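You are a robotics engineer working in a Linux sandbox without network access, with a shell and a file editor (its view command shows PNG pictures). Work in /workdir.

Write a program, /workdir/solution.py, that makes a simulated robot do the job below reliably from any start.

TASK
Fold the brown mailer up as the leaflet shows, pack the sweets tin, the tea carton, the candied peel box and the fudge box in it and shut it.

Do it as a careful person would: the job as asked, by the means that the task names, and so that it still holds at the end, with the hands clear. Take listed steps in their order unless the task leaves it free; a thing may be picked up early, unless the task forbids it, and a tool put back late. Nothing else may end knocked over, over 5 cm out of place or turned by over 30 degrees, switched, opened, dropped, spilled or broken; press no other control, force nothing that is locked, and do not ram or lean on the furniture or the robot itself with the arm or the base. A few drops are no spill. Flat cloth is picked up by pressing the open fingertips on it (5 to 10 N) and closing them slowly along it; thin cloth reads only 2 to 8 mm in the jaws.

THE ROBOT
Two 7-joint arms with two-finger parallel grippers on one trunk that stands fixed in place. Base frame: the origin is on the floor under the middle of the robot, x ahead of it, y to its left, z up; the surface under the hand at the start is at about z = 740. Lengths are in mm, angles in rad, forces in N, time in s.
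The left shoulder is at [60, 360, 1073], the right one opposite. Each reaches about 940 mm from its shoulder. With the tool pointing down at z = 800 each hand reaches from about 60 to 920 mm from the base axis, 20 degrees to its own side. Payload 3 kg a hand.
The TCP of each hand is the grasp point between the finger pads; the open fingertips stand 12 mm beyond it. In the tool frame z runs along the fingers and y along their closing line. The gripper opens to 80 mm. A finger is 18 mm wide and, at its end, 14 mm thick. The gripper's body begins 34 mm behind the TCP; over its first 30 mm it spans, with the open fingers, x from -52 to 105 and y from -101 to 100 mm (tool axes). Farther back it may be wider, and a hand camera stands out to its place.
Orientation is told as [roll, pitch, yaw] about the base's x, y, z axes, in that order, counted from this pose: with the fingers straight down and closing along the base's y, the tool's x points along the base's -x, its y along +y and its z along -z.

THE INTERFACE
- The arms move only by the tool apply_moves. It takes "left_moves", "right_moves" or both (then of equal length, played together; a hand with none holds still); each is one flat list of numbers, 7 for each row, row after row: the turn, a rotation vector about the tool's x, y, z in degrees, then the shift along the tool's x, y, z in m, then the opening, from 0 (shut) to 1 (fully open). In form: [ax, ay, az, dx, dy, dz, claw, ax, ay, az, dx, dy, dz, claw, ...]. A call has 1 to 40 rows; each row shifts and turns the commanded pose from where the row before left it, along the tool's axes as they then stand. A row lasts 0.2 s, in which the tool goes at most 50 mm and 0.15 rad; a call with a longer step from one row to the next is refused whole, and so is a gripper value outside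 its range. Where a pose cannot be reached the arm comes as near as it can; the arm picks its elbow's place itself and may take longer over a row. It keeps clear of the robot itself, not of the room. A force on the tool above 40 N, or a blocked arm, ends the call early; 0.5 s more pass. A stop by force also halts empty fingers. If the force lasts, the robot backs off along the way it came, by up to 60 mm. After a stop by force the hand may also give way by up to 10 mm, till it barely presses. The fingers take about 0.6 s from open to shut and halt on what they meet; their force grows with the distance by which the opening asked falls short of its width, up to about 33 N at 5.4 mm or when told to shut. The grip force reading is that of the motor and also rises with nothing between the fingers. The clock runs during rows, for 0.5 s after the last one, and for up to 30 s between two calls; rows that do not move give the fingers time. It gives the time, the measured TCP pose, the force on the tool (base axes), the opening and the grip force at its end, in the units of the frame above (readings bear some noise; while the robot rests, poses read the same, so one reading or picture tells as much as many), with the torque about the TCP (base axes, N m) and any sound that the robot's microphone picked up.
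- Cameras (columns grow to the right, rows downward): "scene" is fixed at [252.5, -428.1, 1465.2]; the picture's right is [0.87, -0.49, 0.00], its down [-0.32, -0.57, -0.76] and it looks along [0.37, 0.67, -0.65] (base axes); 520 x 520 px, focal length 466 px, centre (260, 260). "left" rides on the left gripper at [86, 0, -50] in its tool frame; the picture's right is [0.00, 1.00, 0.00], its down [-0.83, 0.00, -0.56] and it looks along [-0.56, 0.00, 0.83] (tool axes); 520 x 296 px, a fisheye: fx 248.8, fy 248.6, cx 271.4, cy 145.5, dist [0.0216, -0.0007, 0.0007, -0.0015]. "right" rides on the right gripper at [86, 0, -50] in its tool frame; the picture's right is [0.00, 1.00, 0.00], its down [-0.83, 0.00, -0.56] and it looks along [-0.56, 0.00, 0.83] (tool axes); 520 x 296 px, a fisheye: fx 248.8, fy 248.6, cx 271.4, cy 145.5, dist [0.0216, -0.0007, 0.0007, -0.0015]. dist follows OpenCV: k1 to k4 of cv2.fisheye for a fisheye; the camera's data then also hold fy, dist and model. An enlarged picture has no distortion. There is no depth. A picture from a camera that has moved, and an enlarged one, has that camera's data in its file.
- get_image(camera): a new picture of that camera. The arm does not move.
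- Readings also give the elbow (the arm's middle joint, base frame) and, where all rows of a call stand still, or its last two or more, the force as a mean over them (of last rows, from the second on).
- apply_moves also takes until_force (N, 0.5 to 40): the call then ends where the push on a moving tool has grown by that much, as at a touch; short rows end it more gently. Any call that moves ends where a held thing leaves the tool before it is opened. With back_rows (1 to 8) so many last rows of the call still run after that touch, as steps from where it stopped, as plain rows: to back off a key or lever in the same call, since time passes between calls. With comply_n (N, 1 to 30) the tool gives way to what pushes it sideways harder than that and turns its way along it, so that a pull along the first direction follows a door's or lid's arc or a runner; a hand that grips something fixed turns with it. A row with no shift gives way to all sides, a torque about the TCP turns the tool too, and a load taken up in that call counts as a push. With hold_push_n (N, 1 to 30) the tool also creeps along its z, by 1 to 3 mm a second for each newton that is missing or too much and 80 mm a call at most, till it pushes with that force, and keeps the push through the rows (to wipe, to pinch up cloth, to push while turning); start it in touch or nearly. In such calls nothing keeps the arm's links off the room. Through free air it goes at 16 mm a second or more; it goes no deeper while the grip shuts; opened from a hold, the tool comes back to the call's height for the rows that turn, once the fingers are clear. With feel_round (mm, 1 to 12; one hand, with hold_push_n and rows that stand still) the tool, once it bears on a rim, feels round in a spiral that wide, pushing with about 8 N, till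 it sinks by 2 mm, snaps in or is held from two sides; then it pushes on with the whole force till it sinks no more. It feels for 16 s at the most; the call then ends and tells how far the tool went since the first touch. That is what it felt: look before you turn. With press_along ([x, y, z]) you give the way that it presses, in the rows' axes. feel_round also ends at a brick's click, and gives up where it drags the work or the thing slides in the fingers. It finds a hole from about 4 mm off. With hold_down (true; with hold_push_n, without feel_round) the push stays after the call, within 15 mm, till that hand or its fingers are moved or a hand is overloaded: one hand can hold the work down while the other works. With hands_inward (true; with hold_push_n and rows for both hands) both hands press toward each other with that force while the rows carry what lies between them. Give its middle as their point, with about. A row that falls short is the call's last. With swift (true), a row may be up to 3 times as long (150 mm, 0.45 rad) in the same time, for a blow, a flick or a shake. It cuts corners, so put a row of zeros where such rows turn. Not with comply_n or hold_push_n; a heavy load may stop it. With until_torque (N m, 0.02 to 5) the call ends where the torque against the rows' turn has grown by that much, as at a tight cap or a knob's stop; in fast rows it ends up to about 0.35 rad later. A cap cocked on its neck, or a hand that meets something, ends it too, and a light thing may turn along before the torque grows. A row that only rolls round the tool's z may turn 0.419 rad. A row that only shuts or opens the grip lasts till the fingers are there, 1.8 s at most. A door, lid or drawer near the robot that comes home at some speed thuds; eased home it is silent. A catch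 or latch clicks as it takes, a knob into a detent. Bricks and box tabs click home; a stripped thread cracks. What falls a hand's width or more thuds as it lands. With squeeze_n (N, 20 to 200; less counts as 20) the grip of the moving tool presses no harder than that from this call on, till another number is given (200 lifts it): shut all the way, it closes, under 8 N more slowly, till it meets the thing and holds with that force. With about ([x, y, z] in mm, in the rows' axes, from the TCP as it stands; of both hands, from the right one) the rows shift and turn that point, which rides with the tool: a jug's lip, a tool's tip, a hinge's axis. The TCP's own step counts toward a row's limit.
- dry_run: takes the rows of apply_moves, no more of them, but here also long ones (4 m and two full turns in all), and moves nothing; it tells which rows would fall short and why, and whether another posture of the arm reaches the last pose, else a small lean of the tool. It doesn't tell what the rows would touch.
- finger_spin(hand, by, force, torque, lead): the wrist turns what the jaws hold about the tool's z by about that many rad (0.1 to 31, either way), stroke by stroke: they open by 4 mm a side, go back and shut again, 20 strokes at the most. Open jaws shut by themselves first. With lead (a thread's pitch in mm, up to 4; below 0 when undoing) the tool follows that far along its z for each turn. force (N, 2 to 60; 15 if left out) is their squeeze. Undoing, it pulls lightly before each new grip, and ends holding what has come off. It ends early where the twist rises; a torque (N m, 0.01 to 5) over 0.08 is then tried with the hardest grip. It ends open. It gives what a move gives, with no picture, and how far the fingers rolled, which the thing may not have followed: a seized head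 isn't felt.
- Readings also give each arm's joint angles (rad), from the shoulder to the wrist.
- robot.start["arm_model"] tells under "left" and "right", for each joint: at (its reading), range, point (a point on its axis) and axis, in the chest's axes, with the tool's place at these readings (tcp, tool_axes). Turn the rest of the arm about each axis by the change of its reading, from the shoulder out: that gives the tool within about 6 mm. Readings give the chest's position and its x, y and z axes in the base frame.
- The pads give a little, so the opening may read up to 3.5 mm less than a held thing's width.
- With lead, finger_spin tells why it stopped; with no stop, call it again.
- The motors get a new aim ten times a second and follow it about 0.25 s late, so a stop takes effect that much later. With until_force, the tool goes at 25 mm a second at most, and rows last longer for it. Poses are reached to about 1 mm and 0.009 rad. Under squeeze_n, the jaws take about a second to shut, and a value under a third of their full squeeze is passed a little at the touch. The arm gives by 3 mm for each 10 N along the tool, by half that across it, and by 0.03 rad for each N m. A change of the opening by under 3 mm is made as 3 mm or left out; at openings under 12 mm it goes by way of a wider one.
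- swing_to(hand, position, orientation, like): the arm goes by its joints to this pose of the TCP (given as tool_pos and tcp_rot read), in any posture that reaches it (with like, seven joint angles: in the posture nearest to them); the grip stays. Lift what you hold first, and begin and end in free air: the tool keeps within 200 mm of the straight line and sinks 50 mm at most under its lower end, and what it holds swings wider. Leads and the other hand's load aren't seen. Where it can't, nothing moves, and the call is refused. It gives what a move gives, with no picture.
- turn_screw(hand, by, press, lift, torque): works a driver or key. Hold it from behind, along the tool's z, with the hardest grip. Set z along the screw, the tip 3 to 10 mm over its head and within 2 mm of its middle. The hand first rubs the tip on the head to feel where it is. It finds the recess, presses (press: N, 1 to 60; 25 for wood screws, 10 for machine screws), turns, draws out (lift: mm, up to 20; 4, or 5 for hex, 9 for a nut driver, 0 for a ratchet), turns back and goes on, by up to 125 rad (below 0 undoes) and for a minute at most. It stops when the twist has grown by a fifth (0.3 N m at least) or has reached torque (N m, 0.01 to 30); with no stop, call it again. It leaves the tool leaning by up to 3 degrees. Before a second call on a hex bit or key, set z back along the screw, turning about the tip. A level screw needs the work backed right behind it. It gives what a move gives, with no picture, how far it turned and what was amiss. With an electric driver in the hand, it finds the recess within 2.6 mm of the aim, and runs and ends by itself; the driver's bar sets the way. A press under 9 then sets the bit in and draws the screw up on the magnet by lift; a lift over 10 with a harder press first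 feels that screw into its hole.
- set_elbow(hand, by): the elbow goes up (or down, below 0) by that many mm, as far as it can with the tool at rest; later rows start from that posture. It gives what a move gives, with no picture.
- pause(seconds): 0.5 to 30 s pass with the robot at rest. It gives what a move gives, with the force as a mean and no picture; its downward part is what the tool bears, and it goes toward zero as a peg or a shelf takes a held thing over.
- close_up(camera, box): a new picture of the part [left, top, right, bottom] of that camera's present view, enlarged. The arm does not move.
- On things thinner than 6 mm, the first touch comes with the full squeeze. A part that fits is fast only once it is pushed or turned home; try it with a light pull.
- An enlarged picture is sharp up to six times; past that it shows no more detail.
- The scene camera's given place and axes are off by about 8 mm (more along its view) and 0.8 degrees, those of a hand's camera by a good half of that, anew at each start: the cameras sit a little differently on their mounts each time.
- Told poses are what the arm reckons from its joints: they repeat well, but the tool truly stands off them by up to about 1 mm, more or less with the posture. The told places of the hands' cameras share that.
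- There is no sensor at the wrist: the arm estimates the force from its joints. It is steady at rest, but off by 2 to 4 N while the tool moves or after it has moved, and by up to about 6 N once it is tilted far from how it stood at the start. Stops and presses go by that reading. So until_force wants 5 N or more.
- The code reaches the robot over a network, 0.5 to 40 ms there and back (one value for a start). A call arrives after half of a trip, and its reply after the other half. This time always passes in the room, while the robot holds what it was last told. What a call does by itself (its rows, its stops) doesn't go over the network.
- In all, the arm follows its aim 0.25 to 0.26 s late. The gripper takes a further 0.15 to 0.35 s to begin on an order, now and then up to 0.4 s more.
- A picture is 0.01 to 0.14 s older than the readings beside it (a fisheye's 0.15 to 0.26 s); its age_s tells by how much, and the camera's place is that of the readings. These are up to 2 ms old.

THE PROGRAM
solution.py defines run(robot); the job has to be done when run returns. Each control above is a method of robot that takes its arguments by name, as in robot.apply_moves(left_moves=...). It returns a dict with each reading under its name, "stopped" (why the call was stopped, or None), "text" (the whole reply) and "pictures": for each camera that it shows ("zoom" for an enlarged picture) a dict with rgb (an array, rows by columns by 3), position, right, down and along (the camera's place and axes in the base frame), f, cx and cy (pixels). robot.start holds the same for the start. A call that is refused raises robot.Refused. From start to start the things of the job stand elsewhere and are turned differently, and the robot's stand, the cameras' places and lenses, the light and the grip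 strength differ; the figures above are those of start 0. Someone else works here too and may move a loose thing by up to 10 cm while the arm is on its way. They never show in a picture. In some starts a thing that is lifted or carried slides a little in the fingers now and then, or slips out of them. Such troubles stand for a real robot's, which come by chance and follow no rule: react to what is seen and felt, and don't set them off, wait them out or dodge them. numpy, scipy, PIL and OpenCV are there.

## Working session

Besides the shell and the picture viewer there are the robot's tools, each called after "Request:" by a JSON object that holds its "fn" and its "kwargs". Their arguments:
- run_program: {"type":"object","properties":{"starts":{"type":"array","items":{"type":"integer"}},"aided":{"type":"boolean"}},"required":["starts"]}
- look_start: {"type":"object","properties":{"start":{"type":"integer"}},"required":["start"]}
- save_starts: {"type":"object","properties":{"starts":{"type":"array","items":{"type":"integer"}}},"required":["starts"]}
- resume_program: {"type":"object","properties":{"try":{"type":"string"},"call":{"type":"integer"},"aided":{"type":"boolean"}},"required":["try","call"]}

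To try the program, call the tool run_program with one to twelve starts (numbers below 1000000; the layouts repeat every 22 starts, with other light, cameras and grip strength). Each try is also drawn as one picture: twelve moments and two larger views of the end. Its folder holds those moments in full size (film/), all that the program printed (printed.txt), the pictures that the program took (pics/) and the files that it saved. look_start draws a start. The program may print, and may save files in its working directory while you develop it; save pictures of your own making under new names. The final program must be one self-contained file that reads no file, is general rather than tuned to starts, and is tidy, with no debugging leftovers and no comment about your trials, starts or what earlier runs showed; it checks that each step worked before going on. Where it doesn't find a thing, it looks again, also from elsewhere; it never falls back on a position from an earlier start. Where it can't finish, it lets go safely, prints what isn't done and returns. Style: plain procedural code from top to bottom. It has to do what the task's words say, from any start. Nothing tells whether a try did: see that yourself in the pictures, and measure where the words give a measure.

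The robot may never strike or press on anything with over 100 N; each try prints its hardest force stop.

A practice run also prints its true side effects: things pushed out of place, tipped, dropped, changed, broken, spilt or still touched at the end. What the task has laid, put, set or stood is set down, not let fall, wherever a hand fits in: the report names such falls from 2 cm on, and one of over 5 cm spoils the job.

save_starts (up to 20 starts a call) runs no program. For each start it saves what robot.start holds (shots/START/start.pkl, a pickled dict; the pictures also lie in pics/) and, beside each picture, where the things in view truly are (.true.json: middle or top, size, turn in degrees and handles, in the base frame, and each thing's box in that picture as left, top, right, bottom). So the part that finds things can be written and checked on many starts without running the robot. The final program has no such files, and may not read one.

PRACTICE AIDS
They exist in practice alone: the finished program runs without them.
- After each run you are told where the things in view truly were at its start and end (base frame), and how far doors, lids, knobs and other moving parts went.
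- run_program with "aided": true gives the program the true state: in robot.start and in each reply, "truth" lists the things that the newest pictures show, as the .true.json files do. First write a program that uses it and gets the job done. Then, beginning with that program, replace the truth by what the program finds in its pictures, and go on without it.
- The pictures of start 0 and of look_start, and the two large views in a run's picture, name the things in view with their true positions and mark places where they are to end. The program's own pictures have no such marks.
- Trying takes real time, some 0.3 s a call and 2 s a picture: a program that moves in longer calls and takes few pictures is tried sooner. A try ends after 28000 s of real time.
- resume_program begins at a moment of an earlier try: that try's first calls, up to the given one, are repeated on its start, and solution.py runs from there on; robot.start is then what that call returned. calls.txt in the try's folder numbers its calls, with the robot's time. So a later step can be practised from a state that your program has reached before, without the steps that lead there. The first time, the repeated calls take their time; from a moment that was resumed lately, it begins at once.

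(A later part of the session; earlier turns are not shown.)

View /workdir/pics/a.png

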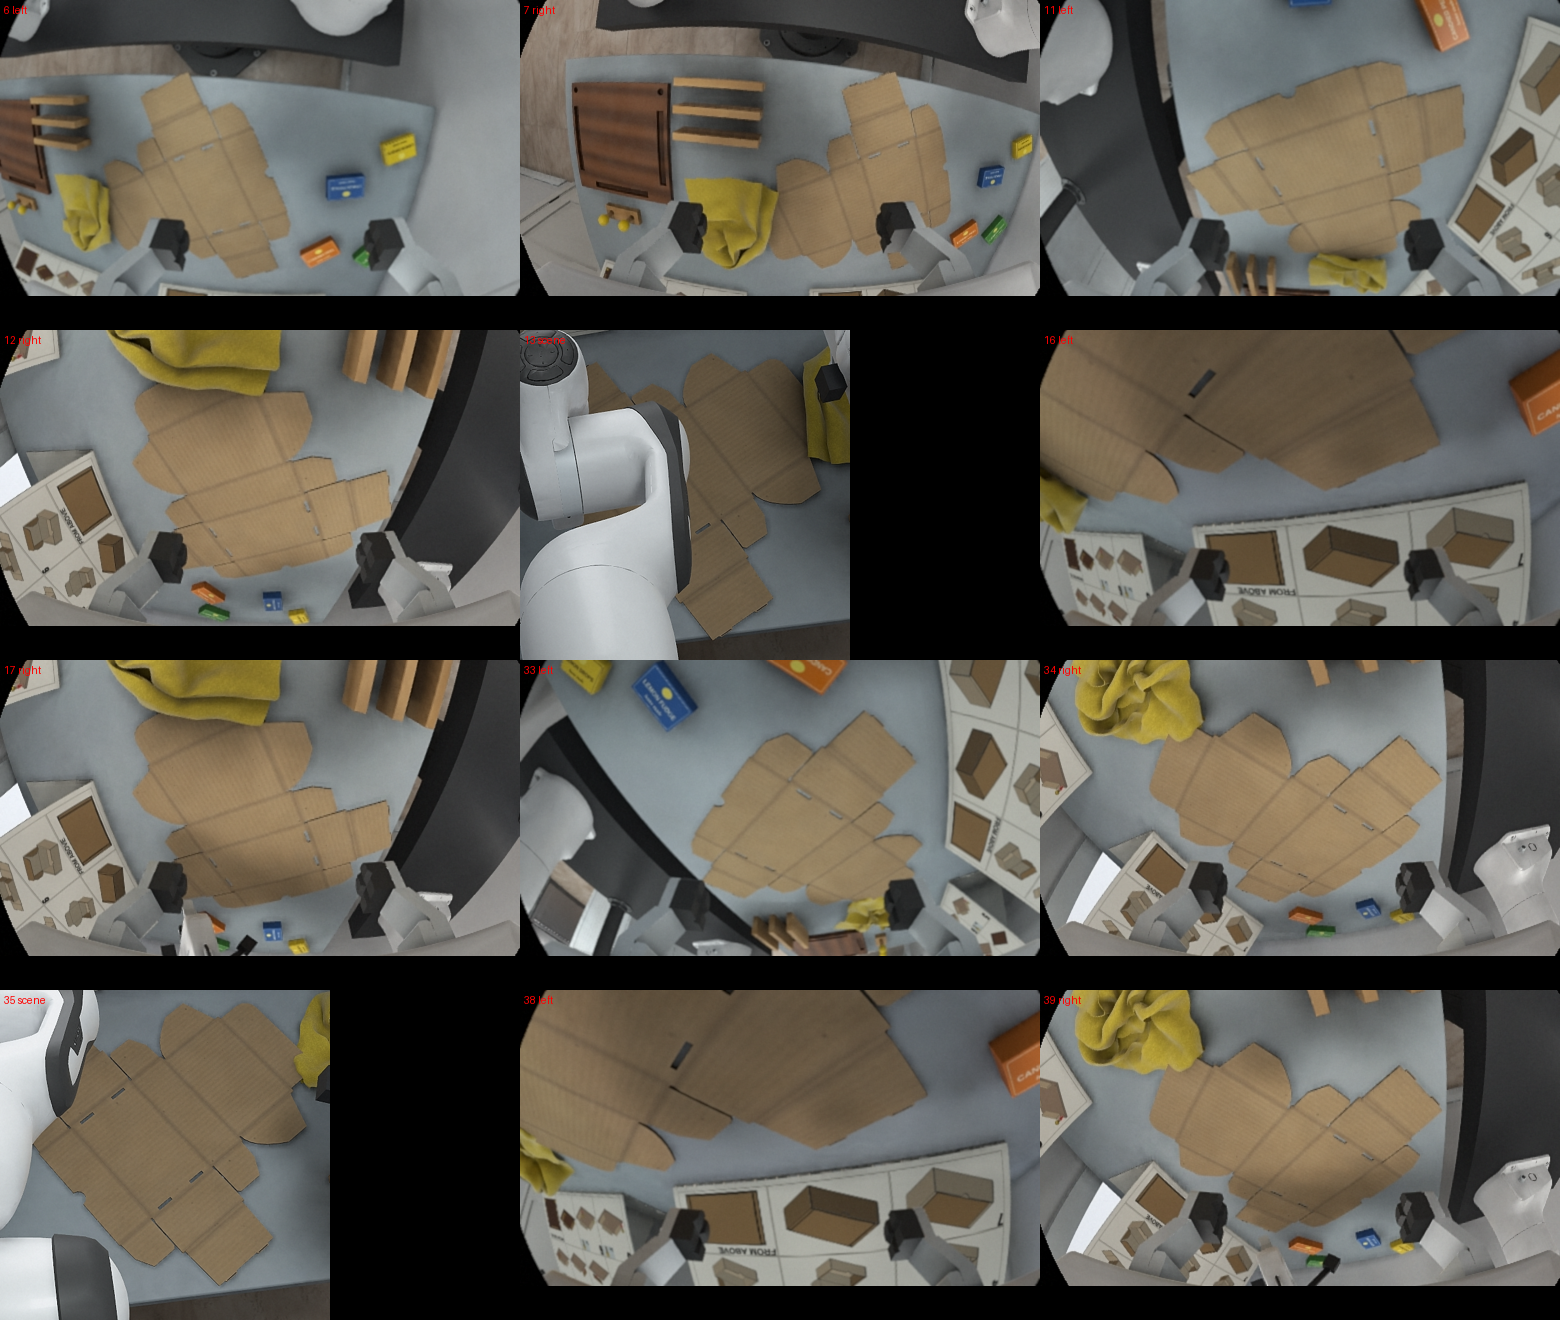

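```bash
cd /workdir && ls && cat src/f_plan.py
```

```text
__pycache__
dev
mk.sh
pics
runs
shots
solution.py
src
src_102
src_110
start0
# ---------------------------------------------------------------- where the mailer should lie

def spot(state):
    return np.array([state['x'], state['y'], state['yaw']])


def put(state, where):
    return {**state, **dict(zip(('x', 'y', 'yaw'), where))}


def at_spots(spots, points):
    """Points of the mailer's frame in the base frame, for each of many spots (x, y, yaw)."""
    (c, s), (x, y, z) = cs(spots[..., 2:]), np.asarray(points, float).T
    return np.stack([spots[..., :1] + c * x - s * y, spots[..., 1:2] + s * x + c * y, TABLE + z + 0 * c], -1)


def glide(start, end, count):
    """Spots on the way from one to another, with the middle of the blank going straight."""
    t = np.linspace(0, 1, count + 1)[1:, None]
    start, end = start[..., None, :], end[..., None, :]
    spots = start + t * np.concatenate([(end - start)[..., :2], wrap((end - start)[..., 2:])], -1)
    first, middle, last = (at_spots(where, [(0, 60, 0)])[..., 0, :2] for where in (start, spots, end))
    spots[..., :2] += first + t * (last - first) - middle
    return spots


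def outline(state):
    """Points along the edges of the mailer's pieces, in its own frame."""
    frames = pieces(put(state, (0, 0, 0)))
    return np.vstack([carry(T, SLABS[name].points[::4]) for name, T in frames.items()]) - (0, 0, TABLE)


def in_the_way(spots, card, edge):
    """A cost for card that runs into other things, and for a base that is not this far from the table's edge."""
    points = at_spots(spots, card)
    fixed = np.maximum(0, 1 - room_gap(points, ('wall', 'tall', 'low')) / 16) ** 2
    loose = np.maximum(0, 1 - room_gap(points, ('goods',)) / 12) ** 2
    base = seen_from(S.table, at_spots(spots, [(-93, -59, 0), (93, -59, 0), (93, 59, 0), (-93, 59, 0)]))[..., 0]
    return 2 * fixed.sum(-1) + 0.5 * loose.sum(-1) + (np.maximum(0, edge - base.min(-1)) / 8) ** 2


def brushing(spots, path, card=None):
    """A cost for a hand that comes close to other things on its path; to the mailer too, if its points are given."""
    balls = [hand_balls(pose.T[:3, :3], pose.T[:3, 3], pose.gap) for pose in path]
    middles, radii = (np.concatenate(part) for part in zip(*balls))
    kept = np.unique(np.round(np.c_[middles / 16, radii]), axis=0, return_index=True)[1]
    points = at_spots(spots, middles[kept])
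    gap = np.minimum(room_gap(points, ('wall', 'tall')) - 18, room_gap(points, ('low', 'goods')) - 6)
    if card:
        gap = np.minimum(gap, card.query(points, distance_upper_bound=80)[0] - 22)
    return (np.maximum(0, radii[kept] - gap).max(-1) / 8) ** 2


def unsupported(spots, path):
    """A cost for open fingertips that would press on card where it juts over the table's edge."""
    pressing = [backed(pose, -12).T[:3, 3] for pose in path if pose.gap == 80 and pose.T[2, 3] < 20]
    inside = seen_from(S.table, at_spots(spots, pressing))[..., 0].min(-1) if pressing else np.inf
    return (np.maximum(0, 12 - inside) / 5) ** 2


def stretching(spots, hand, path):
    """A quick guess at the strain of a path, by how far it takes the wrist from the shoulder."""
    wrists = at_spots(spots, [backed(pose, 210).T[:3, 3] for pose in path]) - S.arms[hand].point[1]
    far = np.linalg.norm(wrists, axis=-1)
    return (np.maximum(0, np.maximum(far - 730, 330 - far)).max(-1) / 20) ** 2


def effort(strokes, state, limit=np.inf):
    """How hard strokes are on a mailer in this state. The sum is broken off at the limit."""
    total = 0
    for hand, path in legs(strokes).values():
        if total < limit:
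            total += brushing(spot(state), path) + unsupported(spot(state), path) + ease(hand, path, state, False)
    return total


def rough_effort(step, state, spots):
    """A quick guess at how hard a step is at each of many spots."""
    return np.min([sum(brushing(spots, path) + unsupported(spots, path) + stretching(spots, hand, path)
                       for hand, path in legs(step.strokes(first, state)).values()) for first in step.hands], 0)


def easiest_way(step, state, limit=np.inf):
    """The least effort with which a step can be done, and the hand for it."""
    best, chosen = limit, step.hands[-1]
    for hand in step.hands:
        cost = 6 * S.mishaps.count((step.name, hand))
        cost += effort(step.strokes(hand, state), state, best - cost) if best > 0.3 else np.inf
        if cost < best:
            best, chosen = cost, hand
    return best, chosen


def outlook(number):
    """The steps after this one, each with the state that it will meet."""
    states = accumulate(STEPS[number:], lambda state, step: after(step, state), initial=S.mailer)
    return list(zip(STEPS[number:], states))[1:]


def best_spot(spots, costs, step, edge, later=()):
    """Of spots with their own costs, the one at which a step is easiest. Later steps count a little."""
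    costs = costs + in_the_way(spots, outline(S.mailer), edge)
    rough = costs + rough_effort(step, S.mailer, spots)
    for ahead, state in later:
        kept = np.argsort(rough)[:400]
        spots, costs, rough = spots[kept], costs[kept], rough[kept]
        rough += 0.2 * np.minimum(5, in_the_way(spots, outline(state), edge) + rough_effort(ahead, state, spots))
    best, chosen = np.inf, spots[np.argmin(rough)]
    for tried in range(24):
        i = np.argmin(rough)
        if rough[i] > best - 0.3 or (tried >= 8 and best < 6):
            break
        total = costs[i] + easiest_way(step, put(S.mailer, spots[i]), best - costs[i])[0]
        for ahead, state in later:
            if total < best:
                total += 0.2 * easiest_way(ahead, put(state, spots[i]), 5)[0]
        if total < best - 0.01:
            best, chosen = total, spots[i]
        rough[np.linalg.norm((spots - spots[i]) / (35, 35, 9), axis=1) < 1] = np.inf
    return chosen, best


def awkward(spots):
    """A mild cost for spots that are not in front of the robot, with the lid away from it."""
    bearing = np.degrees(np.arctan2(spots[:, 1], spots[:, 0]))
    return ((np.hypot(spots[:, 0], spots[:, 1]) - 500) / 120) ** 2 + (wrap(spots[:, 2] + 90 - 0.4 * bearing) / 30) ** 2


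def spot_at_edge():
    """A spot where the front wall juts over the table's edge, so that a finger can get under it."""
    v, yaw = (values.ravel() for values in np.meshgrid(np.arange(-400, 600, 12), np.arange(-130, -49, 4)))
    c, s = cs(yaw)
    spots = carry(S.table, np.c_[-120.5 * s - 38 * np.abs(c) - 35, v, 0 * v])
    spots[:, 2] = yaw + heading(S.table)
    far = np.linalg.norm((spots - spot(S.mailer))[:, :2], axis=1) / 300 + np.abs(wrap(spots[:, 2] - S.mailer['yaw'])) / 90
    return best_spot(spots, 0.3 * awkward(spots) + far + (c / 0.25) ** 2, STEPS[0], -30)


def spot_for(number):
    """A spot to which the mailer can be slid, and that suits this step and, if possible, the later ones."""
    spots = spot(S.mailer) + np.mgrid[-320:321:20, -320:321:20, -72:73:8].reshape(3, -1).T
    spots = spots[awkward(spots) < 4]
    spots = spots[in_the_way(spots, outline(S.mailer), 12) < 6]
    way = in_the_way(glide(spot(S.mailer), spots, 6)[:, :5], outline(S.mailer)[::2], -30).max(1)
    grip_ease = np.min([stretching(spots, hand, [slide_grip(hand)]) for hand in HANDS], 0)
    return best_spot(spots, 0.5 * awkward(spots) + way + grip_ease, STEPS[number], 12, outlook(number))


def overhang():
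    """How far the flat front wall juts over the table's edge, at the least, where a finger would lift it."""
    return -seen_from(S.table, carry(place(), [(-38, -120.5, 0), (38, -120.5, 0)]))[:, 0].max()


def way_to(goal_spot):
    """Spots by which the flat blank gets to the goal with the least contact with other things."""
    start, card, random = spot(S.mailer), outline(S.mailer)[::2], np.random.default_rng(0)
    best = glide(start, goal_spot, 3)[:2]
    for spread in (1, 0.7, 0.45, 0.3, 0.15):
        vias = best + spread * random.normal(size=(250, 2, 3)) * (60, 60, 20)
        vias[0] = best
        stops = np.concatenate([np.tile(start, (250, 1, 1)), vias, np.tile(goal_spot, (250, 1, 1))], 1)
        ways = glide(stops[:, :-1], stops[:, 1:], 6)
        lengths = np.linalg.norm(np.dstack([np.diff(stops[..., :2], axis=1), 3.5 * wrap(np.diff(stops[..., 2]))]), axis=2)
        pick = np.argmin((lengths * (1 + in_the_way(ways, card, -25).mean(2))).sum(1))
        best = vias[pick]
    return np.vstack([glide(a, b, 1 + int(length / 20)) for a, b, length in
                      zip(stops[pick], stops[pick, 1:], lengths[pick])])


def in_corner(corner, side, facing, out=0, z=0):
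    """A shut finger in a corner of the blank's outline, or so far out of it."""
    (x, y), (c, s) = CORNERS[corner][0], cs(CORNERS[corner][1])
    return tips(side * (x + out * c), y + out * s, z, facing * side * 90)


def carry_strokes(fingers, spots):
    """Two shut fingers enclose the flat blank by corners of its outline and shove it along."""
    def both(step, T, *offsets, feels=False):
        return Stroke({hand: [moved(at, in_corner(*finger, *offset)) for at in T for offset in offsets]
                       for hand, finger in fingers.items()}, step, feels=feels)

    frames = [within(flat(*where)) for where in spots]
    return [*(reach(hand, in_corner(*finger, 16, 50)) for hand, finger in fingers.items()),
            both(15, [np.eye(4)], (14, 10), (14, 3)), both(0.7, [np.eye(4)], (14, -1), feels=True),
            both(4, [np.eye(4)], (14, 0), (14, 0), (14, 0), (0, 0)), both(12, frames, (0, 0)),
            both(6, frames[-1:], (5, 0), (7, 10)), both(30, frames[-1:], (7, 70))]


def shove(spots):
    """The strokes that take the blank farthest along these spots with one setting of the fingers, and its way."""
    spots = np.vstack([spot(S.mailer), spots])
    options = []
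    for corners, side, facings in product(CORNER_PAIRS, (1, -1), ((1, 1), (1, -1), (-1, 1))):
        fingers = {hand: (corner, side * SIDE[hand], facing) for hand, corner, facing in zip(HANDS, corners, facings)}
        poses = {hand: in_corner(*finger) for hand, finger in fingers.items()}
        left, right = points = [at_spots(spots, [pose.T[:3, 3]])[:, 0] for pose in poses.values()]
        cost = sum(brushing(spots, [pose]) + stretching(spots, hand, [pose]) for hand, pose in poses.items())
        cost += np.interp(left[:, 1] - right[:, 1], (-300, -130, 30, 100, 140), (60, 7, 6, 1, 0)) + (min(facings) < 0) / 2
        cost += (np.maximum(0, -6 - seen_from(S.table, points)[..., 0].min(0)) / 5) ** 2
        worst = np.maximum.accumulate(cost)
        options += [(worst[n] + 6 * (1 - n / (len(spots) - 1)) + 2 * (n < len(spots) - 1), n, fingers)
                    for n in range(len(spots) - 1, 0, -3)]
    best, chosen = 25, None
    for cost, n, fingers in sorted(options, key=lambda option: option[0])[:60]:
        if cost < best - 0.3:
            strokes = carry_strokes(fingers, spots[1:n + 1])
            cost += effort(strokes, S.mailer, best - cost)
            if cost < best:
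                best, chosen = cost, (strokes, spots[:n + 1])
    if not chosen:
        raise Trouble('the fingers cannot get at the blank')
    return chosen


def relocate(strokes, way):
    """Plays strokes that move the mailer along a way, and sees how far it got."""
    try:
        play(strokes, company=False)
    except Trouble as trouble:
        print(f'While moving the mailer: {trouble}.')
        back_off()
    return inspect([put(S.mailer, way[i]) for i in (-1, 0, len(way) // 2)])


def holding_down(hand, away):
    """A pose in which a hand easily holds the flat blank down, well away from a point."""
    poses = []
    for point in carry(place(), [(0, 0, 0), (0, 150, 0), (-150, 0, 0), (150, 0, 0), (-70, -70, 0), (70, -70, 0)]):
        x, y, _ = point - S.arms[hand].point[0]
        pose = moved(within(flat(*point[:2], np.degrees(np.arctan2(y, x)) - 90)), tips(0, 0, 6, 0, 24, gap=80))
        poses.append((effort(press_down(hand, pose), S.mailer) + max(0, 260 - np.linalg.norm(point - away)) / 15, pose))
    return min(poses, key=lambda option: option[0])[1]


def napkin_strokes(hand, start, pull):
    """Pinches cloth up and draws it along the table."""
    end = shifted(start, *pull[:2], 8)
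    return [*press_down(hand, start), go(hand, 30, *(opened(shifted(start, z=-5), gap) for gap in range(63, -1, -7))),
            go(hand, 4, *[opened(shifted(start, z=-5), 0)] * 3, opened(shifted(start, z=8), 0)),
            go(hand, 8, opened(end, 0), *[end] * 4), *lift_off(hand, end)]


def uncover(views):
    """Draws the edge of the yellow napkin off the blank, which would else drag all of it along."""
    points = table_grid(S.table, *MAP)
    for _ in range(2):
        yellow = from_above(views, [(view.hue < (0.2, -0.5)).all(2) for view in views], points)[0] > 0.7
        blobs = ndimage.label(ndimage.binary_closing(yellow & (S.layers['goods'][1] > 30), iterations=2))[0]
        napkin = blobs == 1 + np.argmax(np.bincount(blobs.ravel(), minlength=2)[1:])
        outside = distances(footprint(S.mailer, S.table, *MAP) > 0)
        edge = points[napkin & (outside == 0)]
        if len(edge) < 10 or napkin.sum() < 400:
            return
        line = edge.mean(0) + np.arange(0, 61, 4)[:, None] * unit(points[napkin].mean(0) - edge.mean(0))
        first = np.argmax(np.minimum(on_map(outside, line), 10))
        pull = (line[1] - line[0]) @ place()[:3, :3] * (first + 10)
        T = within(flat(*line[first, :2], np.degrees(np.arctan2(*(line[1] - line[0])[1::-1])) - 90))
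        hand, other = sorted(HANDS, key=lambda hand: np.linalg.norm(S.arms[hand].point[0] - line[0]))
        ways = [napkin_strokes(hand, moved(T, tips(0, 0, 3, yaw, gap=70)), pull) for yaw in (0, 180)]
        hold = holding_down(other, line[0])
        views = relocate([*press_down(other, hold), *min(ways, key=lambda strokes: effort(strokes, S.mailer)),
                          *lift_off(other, hold)], [spot(S.mailer)])


def bring_to_edge():
    """Shoves the flat blank to where its front wall can be lifted."""
    target = None
    for _ in range(6):
        if 22 < overhang() < 52 and easiest_way(STEPS[0], S.mailer)[0] < (3 if target is None else 8):
            return
        if target is None:
            target = spot_at_edge()[0]
        relocate(*shove(way_to(target)))
    raise Trouble("the blank does not get to the table's edge")


def make_room(number):
    """Slides the mailer if this step would be hard to do where it lies."""
    for _ in range(3):
        cost = easiest_way(STEPS[number], S.mailer)[0] + in_the_way(spot(S.mailer), outline(S.mailer), 8)
        target, better = spot_for(number) if cost > 2.5 else (None, np.inf)
        if not better < cost + 2:
            return
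        way = np.vstack([spot(S.mailer), glide(spot(S.mailer), target, 6)])
        strokes = min((slide_strokes(hand, way) for hand in HANDS), key=lambda strokes: effort(strokes, S.mailer))
        make_way(*legs(strokes)[0])
        relocate(strokes, way)
        if np.linalg.norm((spot(S.mailer) - target) / (20, 20, 8)) < 1:
            return
```

```bash
cd /workdir && cat src/y_main.py && wc -l src/*.py
```

```text
# ---------------------------------------------------------------- the job

def fold(number):
    """Does one of the leaflet's steps, and again if the pictures show that it did not take."""
    step = STEPS[number]
    for attempt in range(4):
        if number == 0 and S.mailer.get('front wall', 0) < 25:
            bring_to_edge()
        if attempt and step.strokes is lid_strokes and S.mailer.get('lid', 0) < 25 and not S.objected:
            print('The lid did not go down; its wings are folded anew.')
            fold(number - 3)
            fold(number - 2)
        if number and S.mailer.get('lid', 0) < 15:
            make_room(number)
        if not step.creases:
            return pack()
        hand = easiest_way(step, S.mailer)[1]
        try:
            play(step.strokes(hand, S.mailer))
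        except Trouble as trouble:
            print(f'While {step.name}: {trouble}.')
            if isinstance(trouble, NoWay):
                S.mishaps.append((step.name, hand))
            back_off()
        latched = step.strokes is not side_wall_strokes or S.clicks > 1 or attempt > 1
        inspect(outcomes(step), step.creases)
        if latched and all(S.mailer[crease] >= least - 2 * attempt for crease, (least, _, _) in step.creases.items()):
            return
    raise Trouble(f'{step.name} did not work')


def begin(robot):
    S.robot, S.reply, S.clicks, S.objected, S.cast, S.layers = robot, robot.start, 0, False, {}, {}
    S.mounts = {camera: np.zeros(6) for camera in CAMERAS}
    S.aim = {hand: measured(hand) for hand in HANDS}
    S.gap = {hand: S.reply[f'{hand}_opening'] for hand in HANDS}
    S.working, S.holding, S.piles = 'left', None, {1: 3, -1: 3}
    S.packed, S.mishaps, S.doubts = [], [], []
    load_arms(robot.start)


def run(robot):
    begin(robot)
    done = 0
    try:
        uncover(survey())
        for done in range(len(STEPS)):
            fold(done)
        print('The mailer is folded, packed and shut.')
    except (Trouble, robot.Refused) as trouble:
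        back_off()
        print(f'Stopped, as {trouble}. Not done: {", ".join(step.name for step in STEPS[done:])}.')
  253 src/a_head.py
  304 src/b_arms.py
  242 src/c_see.py
  154 src/d_room.py
  427 src/e_strokes.py
  291 src/f_plan.py
   82 src/g_look.py
  245 src/h_pack.py
   53 src/y_main.py
 2051 total
```

```bash
cd /workdir && cat src/a_head.py src/b_arms.py
```

```text
"""Folds the brown mailer as its leaflet shows, packs the four goods in it and shuts it.

Lengths are in mm and angles in degrees, but for the arms' joints (rad). The mailer's frame has its origin
on the table under the middle of its base, x toward its right side wall, y toward its lid and z up.
"""
from collections import namedtuple
from itertools import accumulate, product
from types import SimpleNamespace

import cv2
import numpy as np
from scipy import ndimage
from scipy.spatial import cKDTree
from scipy.spatial.transform import Rotation

TABLE = 740.0
HANDS = ('left', 'right')
CAMERAS = ('left', 'right', 'scene')
OTHER = {'left': 'right', 'right': 'left'}
SIDE = {'left': -1, 'right': 1}
DOWN = np.diag([-1.0, 1.0, -1.0])

# Length, width and height of each of the goods, and its colour as log(red / green), log(blue / green).
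GOODS = {
    'sweets tin': ((70, 46, 20), (0.12, -1.1)),
    'tea carton': ((76, 46, 20), (-0.40, -0.55)),
    'candied peel box': ((76, 44, 19), (0.42, -0.50)),
    'fudge box': ((72, 44, 20), (-0.27, 0.30)),
}
TABLE_HUE = np.array([-0.045, 0.03])
CARD_HUE = np.array([0.16, -0.255])
# The map of the table: its ranges along the table's x and y, and the size of a cell.
MAP = (-300, 800), (-700, 900), 4

# The flat blank. Each panel has a parent, a point and the axis of its crease, and an outline.
PANELS = {
    'base': (None, (0, 0), (0, 0), [(-93, -59), (93, -59), (93, 59), (-93, 59)]),
    'front wall': ('base', (0, -59), (-1, 0), [(-90, -120.5), (90, -120.5), (90, -59), (-90, -59)]),
    'back wall': ('base', (0, 59), (1, 0), [(-90, 59), (90, 59), (90, 122), (-90, 122)]),
    'lid': ('back wall', (0, 122), (1, 0), [(-82, 122), (82, 122), (82, 237), (-82, 237)]),
    'tuck': ('lid', (0, 237), (1, 0), [(-77.5, 237), (77.5, 237), (77.5, 272), (71, 288), (55, 294),
                                       (-55, 294), (-71, 288), (-77.5, 272)]),
}
RIGHT_PANELS = {
    'front ear': ('front wall', 90, [(90, -118.5), (118, -116.5), (143.5, -103), (143.5, -65), (140, -61.5),
                                     (90, -61.5)]),
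    'back ear': ('back wall', 90, [(90, 61.5), (140, 61.5), (143.5, 65), (143.5, 104), (118, 117.5), (90, 120)]),
    'outer wall': ('base', 93, [(93, -60.5), (156, -60.5), (156, 60.5), (93, 60.5)]),
    'wall top': ('outer wall', 156, [(156, -58), (163, -58), (163, 58), (156, 58)]),
    'inner wall': ('wall top', 163, [(163, -56), (222, -53), (222, 53), (163, 56)]),
    'wing': ('lid', 82, [(82, 124), (93, 142), (102, 152), (114, 162), (135.5, 174), (135.5, 212), (82, 231)]),
}
PANELS.update({
    f'{hand} {name}': (f'{hand} {parent}' if parent in RIGHT_PANELS else parent, (side * x, 0), (0, -side),
                       [(side * u, v) for u, v in outline][::side])
    for hand, side in SIDE.items() for name, (parent, x, outline) in RIGHT_PANELS.items()})

# Where a shut finger fits into the corners of the blank's right side, with the way out; and the pairs that enclose it.
CORNERS = {'front': ((153.7, -75.7), -45), 'back': ((153.7, 75.7), 45), 'tuck': ((87.7, 252.2), 45)}
CORNER_PAIRS = [('front', 'back'), ('back', 'front'), ('front', 'tuck'), ('tuck', 'front')]
# What the opening reads with one layer of card in the fingers, and with a side wall that is rolled over.
CARD, DOUBLE_WALL = (1.2, 5.5), (7, 20)

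Pose = namedtuple('Pose', 'T gap')
# A stroke may end with a pause or with a check of the opening, and it may have a limit to its force. It may be left
# out once the tabs have clicked, and it may feel for the table, so that the later ones pass just over it.
Stroke = namedtuple('Stroke', 'paths step pause holds limit till_click feels', defaults=(0, None, None, False, False))
# A step names its creases, each with the least, the usual and the greatest angle at which it then rests.
Step = namedtuple('Step', 'name strokes hands creases')
S = SimpleNamespace()


class Trouble(Exception):
    """A step did not go as it should."""


class NoWay(Trouble):
    """A hand cannot get to where it should go."""


class Slip(Trouble):
    """What a hand held has left its fingers."""


# ---------------------------------------------------------------- geometry

def cs(angle):
    return np.cos(np.radians(angle)), np.sin(np.radians(angle))


def turn(axis, angle):
    """Rotation matrix about a unit axis."""
    c, s = cs(angle)
    x, y, z = axis
    cross = np.array([[0, -z, y], [z, 0, -x], [-y, x, 0]])
    return np.eye(3) + s * cross + (1 - c) * cross @ cross


def rx(angle):
    return turn((1, 0, 0), angle)


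def ry(angle):
    return turn((0, 1, 0), angle)


def rz(angle):
    return turn((0, 0, 1), angle)


def frame(rotation, origin):
    T = np.eye(4)
    T[:3, :3], T[:3, 3] = rotation, origin
    return T


def flat(x, y, yaw):
    """A frame that lies on the table."""
    return frame(rz(yaw), (x, y, TABLE))


def heading(T):
    return np.degrees(np.arctan2(T[1, 0], T[0, 0]))


def pivot(point, rotation):
    point = np.array(point, float)
    return frame(rotation, point - rotation @ point)


def carry(T, points):
    return np.asarray(points, float) @ T[:3, :3].T + T[:3, 3]


def seen_from(T, points):
    return (np.asarray(points, float) - T[:3, 3]) @ T[:3, :3]


def unit(vectors):
    return vectors / (np.linalg.norm(vectors, axis=-1, keepdims=True) + 1e-9)


def wrap(angle, period=360):
    return (angle + period / 2) % period - period / 2


def blend(A, B, t):
    spin = Rotation.from_matrix(A[:3, :3].T @ B[:3, :3]).as_rotvec()
    return frame(A[:3, :3] @ Rotation.from_rotvec(spin * t).as_matrix(), A[:3, 3] * (1 - t) + B[:3, 3] * t)


def steps_between(A, B, step, spin):
    angle = np.arccos(np.clip((np.trace(A[:3, :3].T @ B[:3, :3]) - 1) / 2, -1, 1))
    return max(1, int(np.ceil(max(np.linalg.norm(A[:3, 3] - B[:3, 3]) / step, angle / spin) - 1e-3)))


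def slab(outline, half):
    """A flat piece: points along its outline with their tangents, and the half planes of its hull."""
    corners = np.array(outline, float)
    points, tangents = [], []
    for a, b in zip(corners, np.roll(corners, -1, 0)):
        n = max(1, int(np.linalg.norm(b - a) / 5))
        points += [[*(a + (b - a) * (i + 0.5) / n), half] for i in range(n)]
        tangents += [[*unit(b - a), 0]] * n
    hull = cv2.convexHull(corners.astype(np.float32))[:, 0].astype(float)
    normals = unit(np.roll(hull, -1, 0) - hull)[:, ::-1] * (1, -1)
    return SimpleNamespace(points=np.array(points), tangents=np.array(tangents), half=half, corners=corners,
                           normals=normals, limits=(normals * hull).sum(1))


SLABS = {name: slab(panel[3], 1.5) for name, panel in PANELS.items()}
SLABS.update({name: slab(np.array([(-1, -1), (1, -1), (1, 1), (-1, 1)]) * size[:2] / 2, size[2] / 2)
              for name, (size, _) in GOODS.items()})


def tilt(state):
    """While the back crease is only a little bent, the lid stays on the table and the base tips up instead."""
    angle = state.get('back wall', 0)
    return pivot((0, 59, 1.5), rx(-angle * (angle < 25)))


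def pieces(state):
    """The frames of a thing's flat pieces. A state holds its name, its place and its creases' angles."""
    root = frame(rz(state['yaw']), (state['x'], state['y'], TABLE + state.get('z', 0)))
    if state['name'] in GOODS:
        return {state['name']: root}
    frames = {}
    for name, (parent, point, axis, _) in PANELS.items():
        frames[name] = frames[parent] if parent else root @ tilt(state)
        if state.get(name):
            frames[name] = frames[name] @ pivot((*point, 1.5), turn((*axis, 0), state[name]))
    return frames


def place(state=None):
    """The frame under a thing; the mailer's if none is named."""
    state = state or S.mailer
    return flat(state['x'], state['y'], state['yaw'])


def surface(state, spacing=14):
    """Points spread over a thing's flat pieces."""
    clouds = []
    for name, T in pieces(state).items():
        piece = SLABS[name]
        low, high = piece.corners.min(0), piece.corners.max(0)
        inner = np.mgrid[low[0]:high[0]:spacing, low[1]:high[1]:spacing].reshape(2, -1).T
        inner = inner[(inner @ piece.normals.T < piece.limits).all(1)]
        clouds.append(carry(T, np.vstack([piece.points[::2], np.c_[inner, np.full(len(inner), piece.half)]])))
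    return np.vstack(clouds)


def tips(x, y, z, yaw=0, tx=0, ty=0, gap=0):
    """A hand's pose by the middle between its fingertips, in the mailer's frame.

    At yaw 0 its camera is toward the front and the fingers close along x; tx leans it to the front, ty to the right.
    """
    R = rx(tx) @ ry(ty) @ rz(yaw + 90) @ DOWN
    return Pose(frame(R, np.array([x, y, z]) - 12 * R[:, 2]), gap)


def moved(T, pose):
    return Pose(T @ pose.T, pose.gap)


def shifted(pose, x=0, y=0, z=0):
    return moved(frame(np.eye(3), (x, y, z)), pose)


def backed(pose, distance):
    return Pose(pose.T @ frame(np.eye(3), (0, 0, -distance)), pose.gap)


def opened(pose, gap):
    return Pose(pose.T, gap)


def within(T):
    """Turns poses that are given in the frame T into poses in the mailer's frame."""
    return np.linalg.inv(place()) @ T


def dense(path, step=30, spin=0.12):
    poses = path[:1]
    for a, b in zip(path, path[1:]):
        poses += between(a, b, steps_between(a.T, b.T, step, spin))
    return poses


def between(a, b, count):
    return [Pose(blend(a.T, b.T, t), a.gap + (b.gap - a.gap) * t) for t in np.arange(1, count + 1) / count]


# ---------------------------------------------------------------- the arms

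def load_arms(start):
    S.arms = {}
    for hand in HANDS:
        arm = SimpleNamespace(**{key: np.array(value, float) for key, value in start['arm_model'][hand].items()})
        arm.axis = unit(arm.axis)
        arm.cross = np.cross(np.eye(3), arm.axis[:, None])
        arm.tool_axes = Rotation.from_matrix(arm.tool_axes.T).as_matrix()
        arm.point, arm.tcp = arm.point + start['chest position'], arm.tcp + start['chest position']
        S.arms[hand] = arm


def forward(hand, joints):
    """For rows of joint angles: the tool's axes and place, and each joint's point and axis."""
    arm = S.arms[hand]
    angles = (joints - arm.at)[..., None, None]
    turns = np.eye(3) + np.sin(angles) * arm.cross + (1 - np.cos(angles)) * (arm.cross @ arm.cross)
    R, t = np.tile(np.eye(3), (len(joints), 1, 1)), np.zeros((len(joints), 3))
    points, axes = np.zeros((2, len(joints), 7, 3))
    for i in range(7):
        points[:, i], axes[:, i] = R @ arm.point[i] + t, R @ arm.axis[i]
        R = R @ turns[:, i]
        t = points[:, i] - R @ arm.point[i]
    tcp = R @ arm.tcp + t
    slope = np.concatenate([np.cross(axes, tcp[:, None] - points) / 1000, axes], 2)
    return SimpleNamespace(R=R @ arm.tool_axes, tcp=tcp, points=points, axes=axes, slope=slope)


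def follow(hand, joints, T, rounds=3):
    """Takes postures to a nearby pose by the least change. Gives them with their shape and what error is left."""
    for _ in range(rounds):
        shape = forward(hand, joints)
        error = np.c_[(T[:3, 3] - shape.tcp) / 1000, 0.5 * np.cross(shape.R, T[:3, :3], axis=-2).sum(2)]
        normal = shape.slope.transpose(0, 2, 1) @ shape.slope + 1e-4 * np.eye(6)
        joints = joints + np.clip((shape.slope @ np.linalg.solve(normal, error[..., None]))[..., 0], -0.5, 0.5)
    return joints, shape, np.linalg.norm(error, axis=1)


def postures(hand, T):
    """The arm's elbow-up postures for one pose."""
    arm = S.arms[hand]
    bearing = np.arctan2(*(T[:2, 3] - arm.point[0, :2])[::-1])
    roll = wrap(SIDE[hand] * (bearing - np.arctan2(-T[1, 0], -T[0, 0])) + np.pi / 4, 2 * np.pi) - np.pi / 4
    joints = np.tile([SIDE[hand] * bearing, 0.5, 0, 2.1, 0, 0.8, roll], (2, 1))
    shape = forward(hand, joints)
    for pose in dense([Pose(frame(shape.R[0], shape.tcp[0]), 0), Pose(T, 0)], 50, 0.15):
        joints = follow(hand, joints, pose.T, 2)[0]
    low, high = arm.range.T
    found, way, going = [], np.outer((1, -1), np.eye(7)[0]), np.ones(2, bool)
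    for _ in range(28):
        joints, shape, error = follow(hand, joints, T)
        going &= shape.points[:, 3, 2] > 1100
        turned = wrap(joints - (low + high) / 2, 2 * np.pi) + (low + high) / 2
        found += list(turned[going & (error < 3e-3) & (np.minimum(turned - low, high - turned) > 0.03).all(1)])
        idle = np.linalg.svd(shape.slope)[0][..., -1]
        way = idle * np.sign((idle * way).sum(1, keepdims=True))
        joints = joints + 0.25 * way
    return np.array(found).reshape(-1, 7)


def hand_balls(R, tcp, gap):
    """Balls that cover a hand: their middles and radii."""
    balls = [(0, k * (gap / 2 + out), up, radius) for k in (-1, 1) for out, up, radius in ((7, 10, 10), (13, 32, 14))]
    balls += [(0, y, up, radius) for y in (-76, -38, 0, 38, 76) for up, radius in ((73, 28), (100, 31))]
    balls += [(89, 0, 78, 24), (58, 0, 110, 22), (-41, 0, 76, 20), (-36, 36, 146, 30), (-36, -36, 146, 30)]
    balls = np.array(balls + [(0, 0, up, 48) for up in (160, 205, 255)])
    local = balls[:, :3] * (1, 1, -1) + (0, 0, 12)
    return local @ np.swapaxes(R, -1, -2) + tcp[..., None, :], balls[:, 3]


def arm_balls(hand, shape):
    """Balls that cover an arm from the middle of its upper arm to its wrist."""
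    shoulder, elbow, wrist = (shape.points[:, i] for i in (1, 3, 5))
    along, bracket = unit(elbow - wrist), SIDE[hand] * shape.axes[:, 5]
    balls = [((shoulder + 2 * elbow) / 3, 70), (elbow + 45 * shape.axes[:, 3], 68), (elbow - 45 * shape.axes[:, 3], 68)]
    balls += [(wrist + up * along + out * bracket, radius) for up, out, radius in (
        (300, 0, 62), (220, 0, 60), (150, 65, 42), (80, 82, 38), (0, 70, 52), (0, 0, 54))]
    return np.stack([ball[0] for ball in balls], 1), np.array([ball[1] for ball in balls], float)


def whole_arm(hand, shape, gap):
    parts = arm_balls(hand, shape), hand_balls(shape.R, shape.tcp, gap)
    return np.concatenate([part[0] for part in parts], 1), np.concatenate([part[1] for part in parts])


def joints_now(hand):
    return np.array([S.reply[f'{hand}_joint angles']])


def arm_now(hand):
    middles, radii = whole_arm(hand, forward(hand, joints_now(hand)), S.gap[hand])
    return middles[0], radii


def on_map(distance, points):
    """A map's values under the given points."""
    cells = (seen_from(S.table, points)[..., :2] - (MAP[0][0], MAP[1][0])) / MAP[2] + 0.5
    return distance[tuple(np.moveaxis(np.clip(cells, 0, np.array(distance.shape) - 1).astype(int), -1, 0))]


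def room_gap(points, layers=None):
    """How far points are from the wall and from what stands on the table."""
    gap = np.full(points.shape[:-1], 300.0)
    for height, distance in (layer for name, layer in S.layers.items() if not layers or name in layers):
        gap = np.minimum(gap, np.hypot(on_map(distance, points), np.maximum(0, points[..., 2] - TABLE - height)))
    return gap


def crowding(hand, mailer=None, company=True):
    """A function that tells for rows of balls how far they cut into the margin that all else should be given."""
    card = cKDTree(np.vstack([surface(state) for state in [mailer or S.mailer] + S.doubts]))
    others, other_radii = arm_now(OTHER[hand])

    def depth(middles, radii):
        gaps = [room_gap(middles), room_gap(middles, ['wall']) - radii / 3, card.query(middles)[0],
                middles[..., 2] - TABLE + 10]
        if company:
            gaps.append((np.linalg.norm(middles[..., None, :] - others, axis=-1) - other_radii).min(-1) - 18)
        return np.maximum(0, 28 + radii - np.min(gaps, 0)).max(-1)
    return depth


def strain(hand, joints, path, depth):
    """For each starting posture, the worst that a path in the base frame asks of the arm. Under 1 is easy."""
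    low, high = S.arms[hand].range.T
    worst = np.zeros(len(joints))
    for pose in path:
        before = joints
        joints, shape, error = follow(hand, joints, pose.T)
        elbow = shape.points[:, 3]
        inward = np.minimum(170 + SIDE[hand] * elbow[:, 1], 330 - np.hypot(elbow[:, 0], elbow[:, 1]))
        costs = (40 * (np.maximum(0, 0.3 - np.minimum(joints - low, high - joints)) ** 2).sum(1),
                 10 * np.maximum(0, np.abs(joints - before).max(1) - 0.2), 400 * np.maximum(0, error - 0.003),
                 10 * np.maximum(0, 0.75 - joints[:, 3]) ** 2,
                 (np.maximum(0, inward) / 70) ** 2, (np.maximum(0, 1130 - elbow[:, 2]) / 80) ** 2,
                 (np.maximum(0, -SIDE[hand] * elbow[:, 1] - 430) / 90) ** 2,
                 (depth(*arm_balls(hand, shape)) / 15) ** 2)
        worst = np.maximum(worst, sum(costs))
    return worst


def ranked_postures(hand, path, mailer=None, company=True):
    """The postures in which the arm can begin a path, each with its strain, the easiest first."""
    poses = dense([moved(place(mailer), pose) for pose in path])
    joints = postures(hand, poses[0].T)
    if not len(joints):
        return []
    costs = strain(hand, joints, poses, crowding(hand, mailer, company))
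    return sorted(zip(costs, joints), key=lambda option: option[0])


def ease(hand, path, mailer=None, company=True):
    options = ranked_postures(hand, path, mailer, company)
    return options[0][0] if options else np.inf


def measured(hand):
    R = Rotation.from_euler('xyz', S.reply[f'{hand}_tcp_rot']).as_matrix() @ DOWN
    return frame(R, S.reply[f'{hand}_tool_pos'])


def here(hand):
    """The pose that the hand was last told, in the mailer's frame."""
    return Pose(within(S.aim[hand]), S.gap[hand])


def wait(seconds):
    S.reply = S.robot.pause(seconds=seconds)


def row(a, b):
    change = np.linalg.inv(a.T) @ b.T
    spin = Rotation.from_matrix(change[:3, :3]).as_rotvec(degrees=True)
    return [float(v) for v in (*spin, *change[:3, 3] / 1000, np.clip(b.gap / 80, 0, 1))]


def move(paths, step=40, spin=0.14, touch=None):
    """Takes hands along their paths together, step mm a row. With touch (N), tells whether one met something."""
    poses = {hand: [Pose(S.aim[hand], S.gap[hand])] for hand in paths}
    for i in range(max(map(len, paths.values()))):
        goals = {hand: moved(place(), path[min(i, len(path) - 1)]) for hand, path in paths.items()}
        count = max(steps_between(poses[hand][-1].T, goals[hand].T, step, spin) for hand in paths)
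        for hand in paths:
            poses[hand] += between(poses[hand][-1], goals[hand], count)
    S.working = hand
    for first in range(0, len(poses[hand]) - 1, 40):
        part = {hand: poses[hand][first:first + 41] for hand in paths}
        rows = {f'{hand}_moves': sum(map(row, part[hand], part[hand][1:]), []) for hand in paths}
        S.reply = S.robot.apply_moves(**rows, **({'until_force': touch} if touch else {}))
        S.clicks += str(S.reply.get('heard')).count('click')
        for hand in paths:
            S.aim[hand], S.gap[hand] = part[hand][-1]
        if S.reply['stopped']:
            return halt(part)
        for hand in paths:
            short = np.linalg.norm(measured(hand)[:3, 3] - S.aim[hand][:3, 3])
            if short > 6 + 0.7 * np.linalg.norm(S.reply[f'{hand}_force']):
                S.aim[hand] = measured(hand)
                raise Trouble(f'the {hand} hand fell short by {short:.0f} mm')
    return False


def halt(poses):
    """Takes note of where a call was stopped. A touch that was asked for is no trouble."""
    why = S.reply['stopped']
    touched = 'as was asked' in why
    for hand in HANDS:
        S.aim[hand] = measured(hand)
        if hand in poses:
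            nearest = min(dense(poses[hand], 0.5), key=lambda p: np.linalg.norm((p.T - S.aim[hand])[:3, 3]))
            S.gap[hand] = nearest.gap
            if touched:
                S.aim[hand] = nearest.T
    if touched:
        return True
    raise (Slip if 'left the tool' in why else Trouble)(why.split(';')[0])


def grip(hand, gap=0):
    """Opens or shuts the fingers in place. Gives the opening that they reach."""
    move({hand: [opened(here(hand), gap)] * 2})
    return S.reply[f'{hand}_opening']


def climb(hand, joints, T, heights):
    """The postures that an arm takes as its tool goes straight up, and how far it can go."""
    steps = [joints]
    low, high = S.arms[hand].range.T
    for height in heights[1:]:
        joints, _, error = follow(hand, joints, frame(np.eye(3), (0, 0, height)) @ T)
        if error[0] > 0.004 or (np.minimum(joints - low, high - joints) < 0.05).any():
            break
        steps.append(joints)
    return np.vstack(steps)


def detours(hand, start, end):
    """Postures by which an arm can go round something: part of the way there, raised and turned at the shoulder."""
    low, high = S.arms[hand].range.T
    vias = [start + part * (end - start) + (turned, -raised, 0, 0, 0, 0, 0)
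            for part, turned, raised in product((0.3, 0.65, 1), (-0.35, 0, 0.35), (0.15, 0.35))]
    return [via for via in vias if (np.minimum(via - low, high - via) > 0.1).all()]


def routes(hand, goal, T, gap, depth):
    """Ways from here to a posture: up, across by the joints and down. Each with its cost, heights and postures."""
    heights = np.arange(0, 281, 40)
    ends = climb(hand, joints_now(hand), S.aim[hand], heights), climb(hand, goal[None], T, heights)
    near = [depth(*whole_arm(hand, forward(hand, end), width)) for end, width in zip(ends, (S.gap[hand], gap))]

    def rated(i, j, *via):
        stops = [ends[0][i], *via, ends[1][j]]
        across = np.vstack([np.linspace(a, b, 4 + int(np.abs(a - b).max() / 0.08)) for a, b in zip(stops, stops[1:])])
        worst = depth(*whole_arm(hand, forward(hand, across), S.gap[hand]))
        lifts = max(near[0][:i + 1].max(), near[1][:j + 1].max()) - max(near[0][0], near[1][0])
        excess = max(0, lifts, (worst - np.linspace(near[0].min(), near[1].min(), len(across))).max())
        length = 0.02 * (i + j) + 0.04 * np.abs(np.diff(stops, axis=0)).sum() + len(via) / 2
        return (excess / 8) ** 2 + worst.mean() / 8 + length, heights[i], heights[j], stops[1:]

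    pairs = list(product(range(0, len(ends[0]), 2), range(0, len(ends[1]), 2)))
    found = [rated(i, j) for i, j in pairs]
    cost, i, j = min((route[0], *pair) for route, pair in zip(found, pairs))
    return found + [rated(i, j, via) for via in detours(hand, ends[0][i], ends[1][j]) if cost > 1.5]


def swing(hand, joints, T=None):
    """Takes an arm by its joints to a posture, with the tool exactly at T if that is given."""
    if T is None:
        shape = forward(hand, joints[None])
        T = frame(shape.R[0], shape.tcp[0])
    S.reply = S.robot.swing_to(hand=hand, position=T[:3, 3].tolist(), like=joints.tolist(),
                               orientation=Rotation.from_matrix(T[:3, :3] @ DOWN).as_euler('xyz').tolist())
    S.aim[hand] = T
    if S.reply['stopped']:
        halt({})


def stage(hand, path, company=True, limit=12):
    """Brings a hand to the beginning of a path, in the posture that suits the whole of it."""
    T, depth, refused = place() @ path[0].T, crowding(hand), []
    goals = [goal for goal in ranked_postures(hand, path, None, company)[:6] if goal[0] < limit]
    for _ in range(4):
        options = [(cost + route[0], *route[1:]) for cost, joints in goals
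                   for route in routes(hand, joints, T, path[0].gap, depth)
                   if not any(np.allclose(route[-1][0], posture) for posture in refused)]
        cost, rise, drop, stops = min(options, key=lambda option: option[0], default=(np.inf, 0, 0, []))
        if cost > limit + 8:
            break
        if rise:
            move({hand: [shifted(here(hand), z=rise)]}, 48)
        try:
            for joints in stops[:-1]:
                swing(hand, joints)
            swing(hand, stops[-1], frame(np.eye(3), (0, 0, drop)) @ T)
        except S.robot.Refused:
            refused += stops
            continue
        if drop or S.gap[hand] != path[0].gap:
            move({hand: [opened(here(hand), path[0].gap), path[0]]}, 48)
        return
    raise NoWay(f'the {hand} hand has no clear way to its next place')
```

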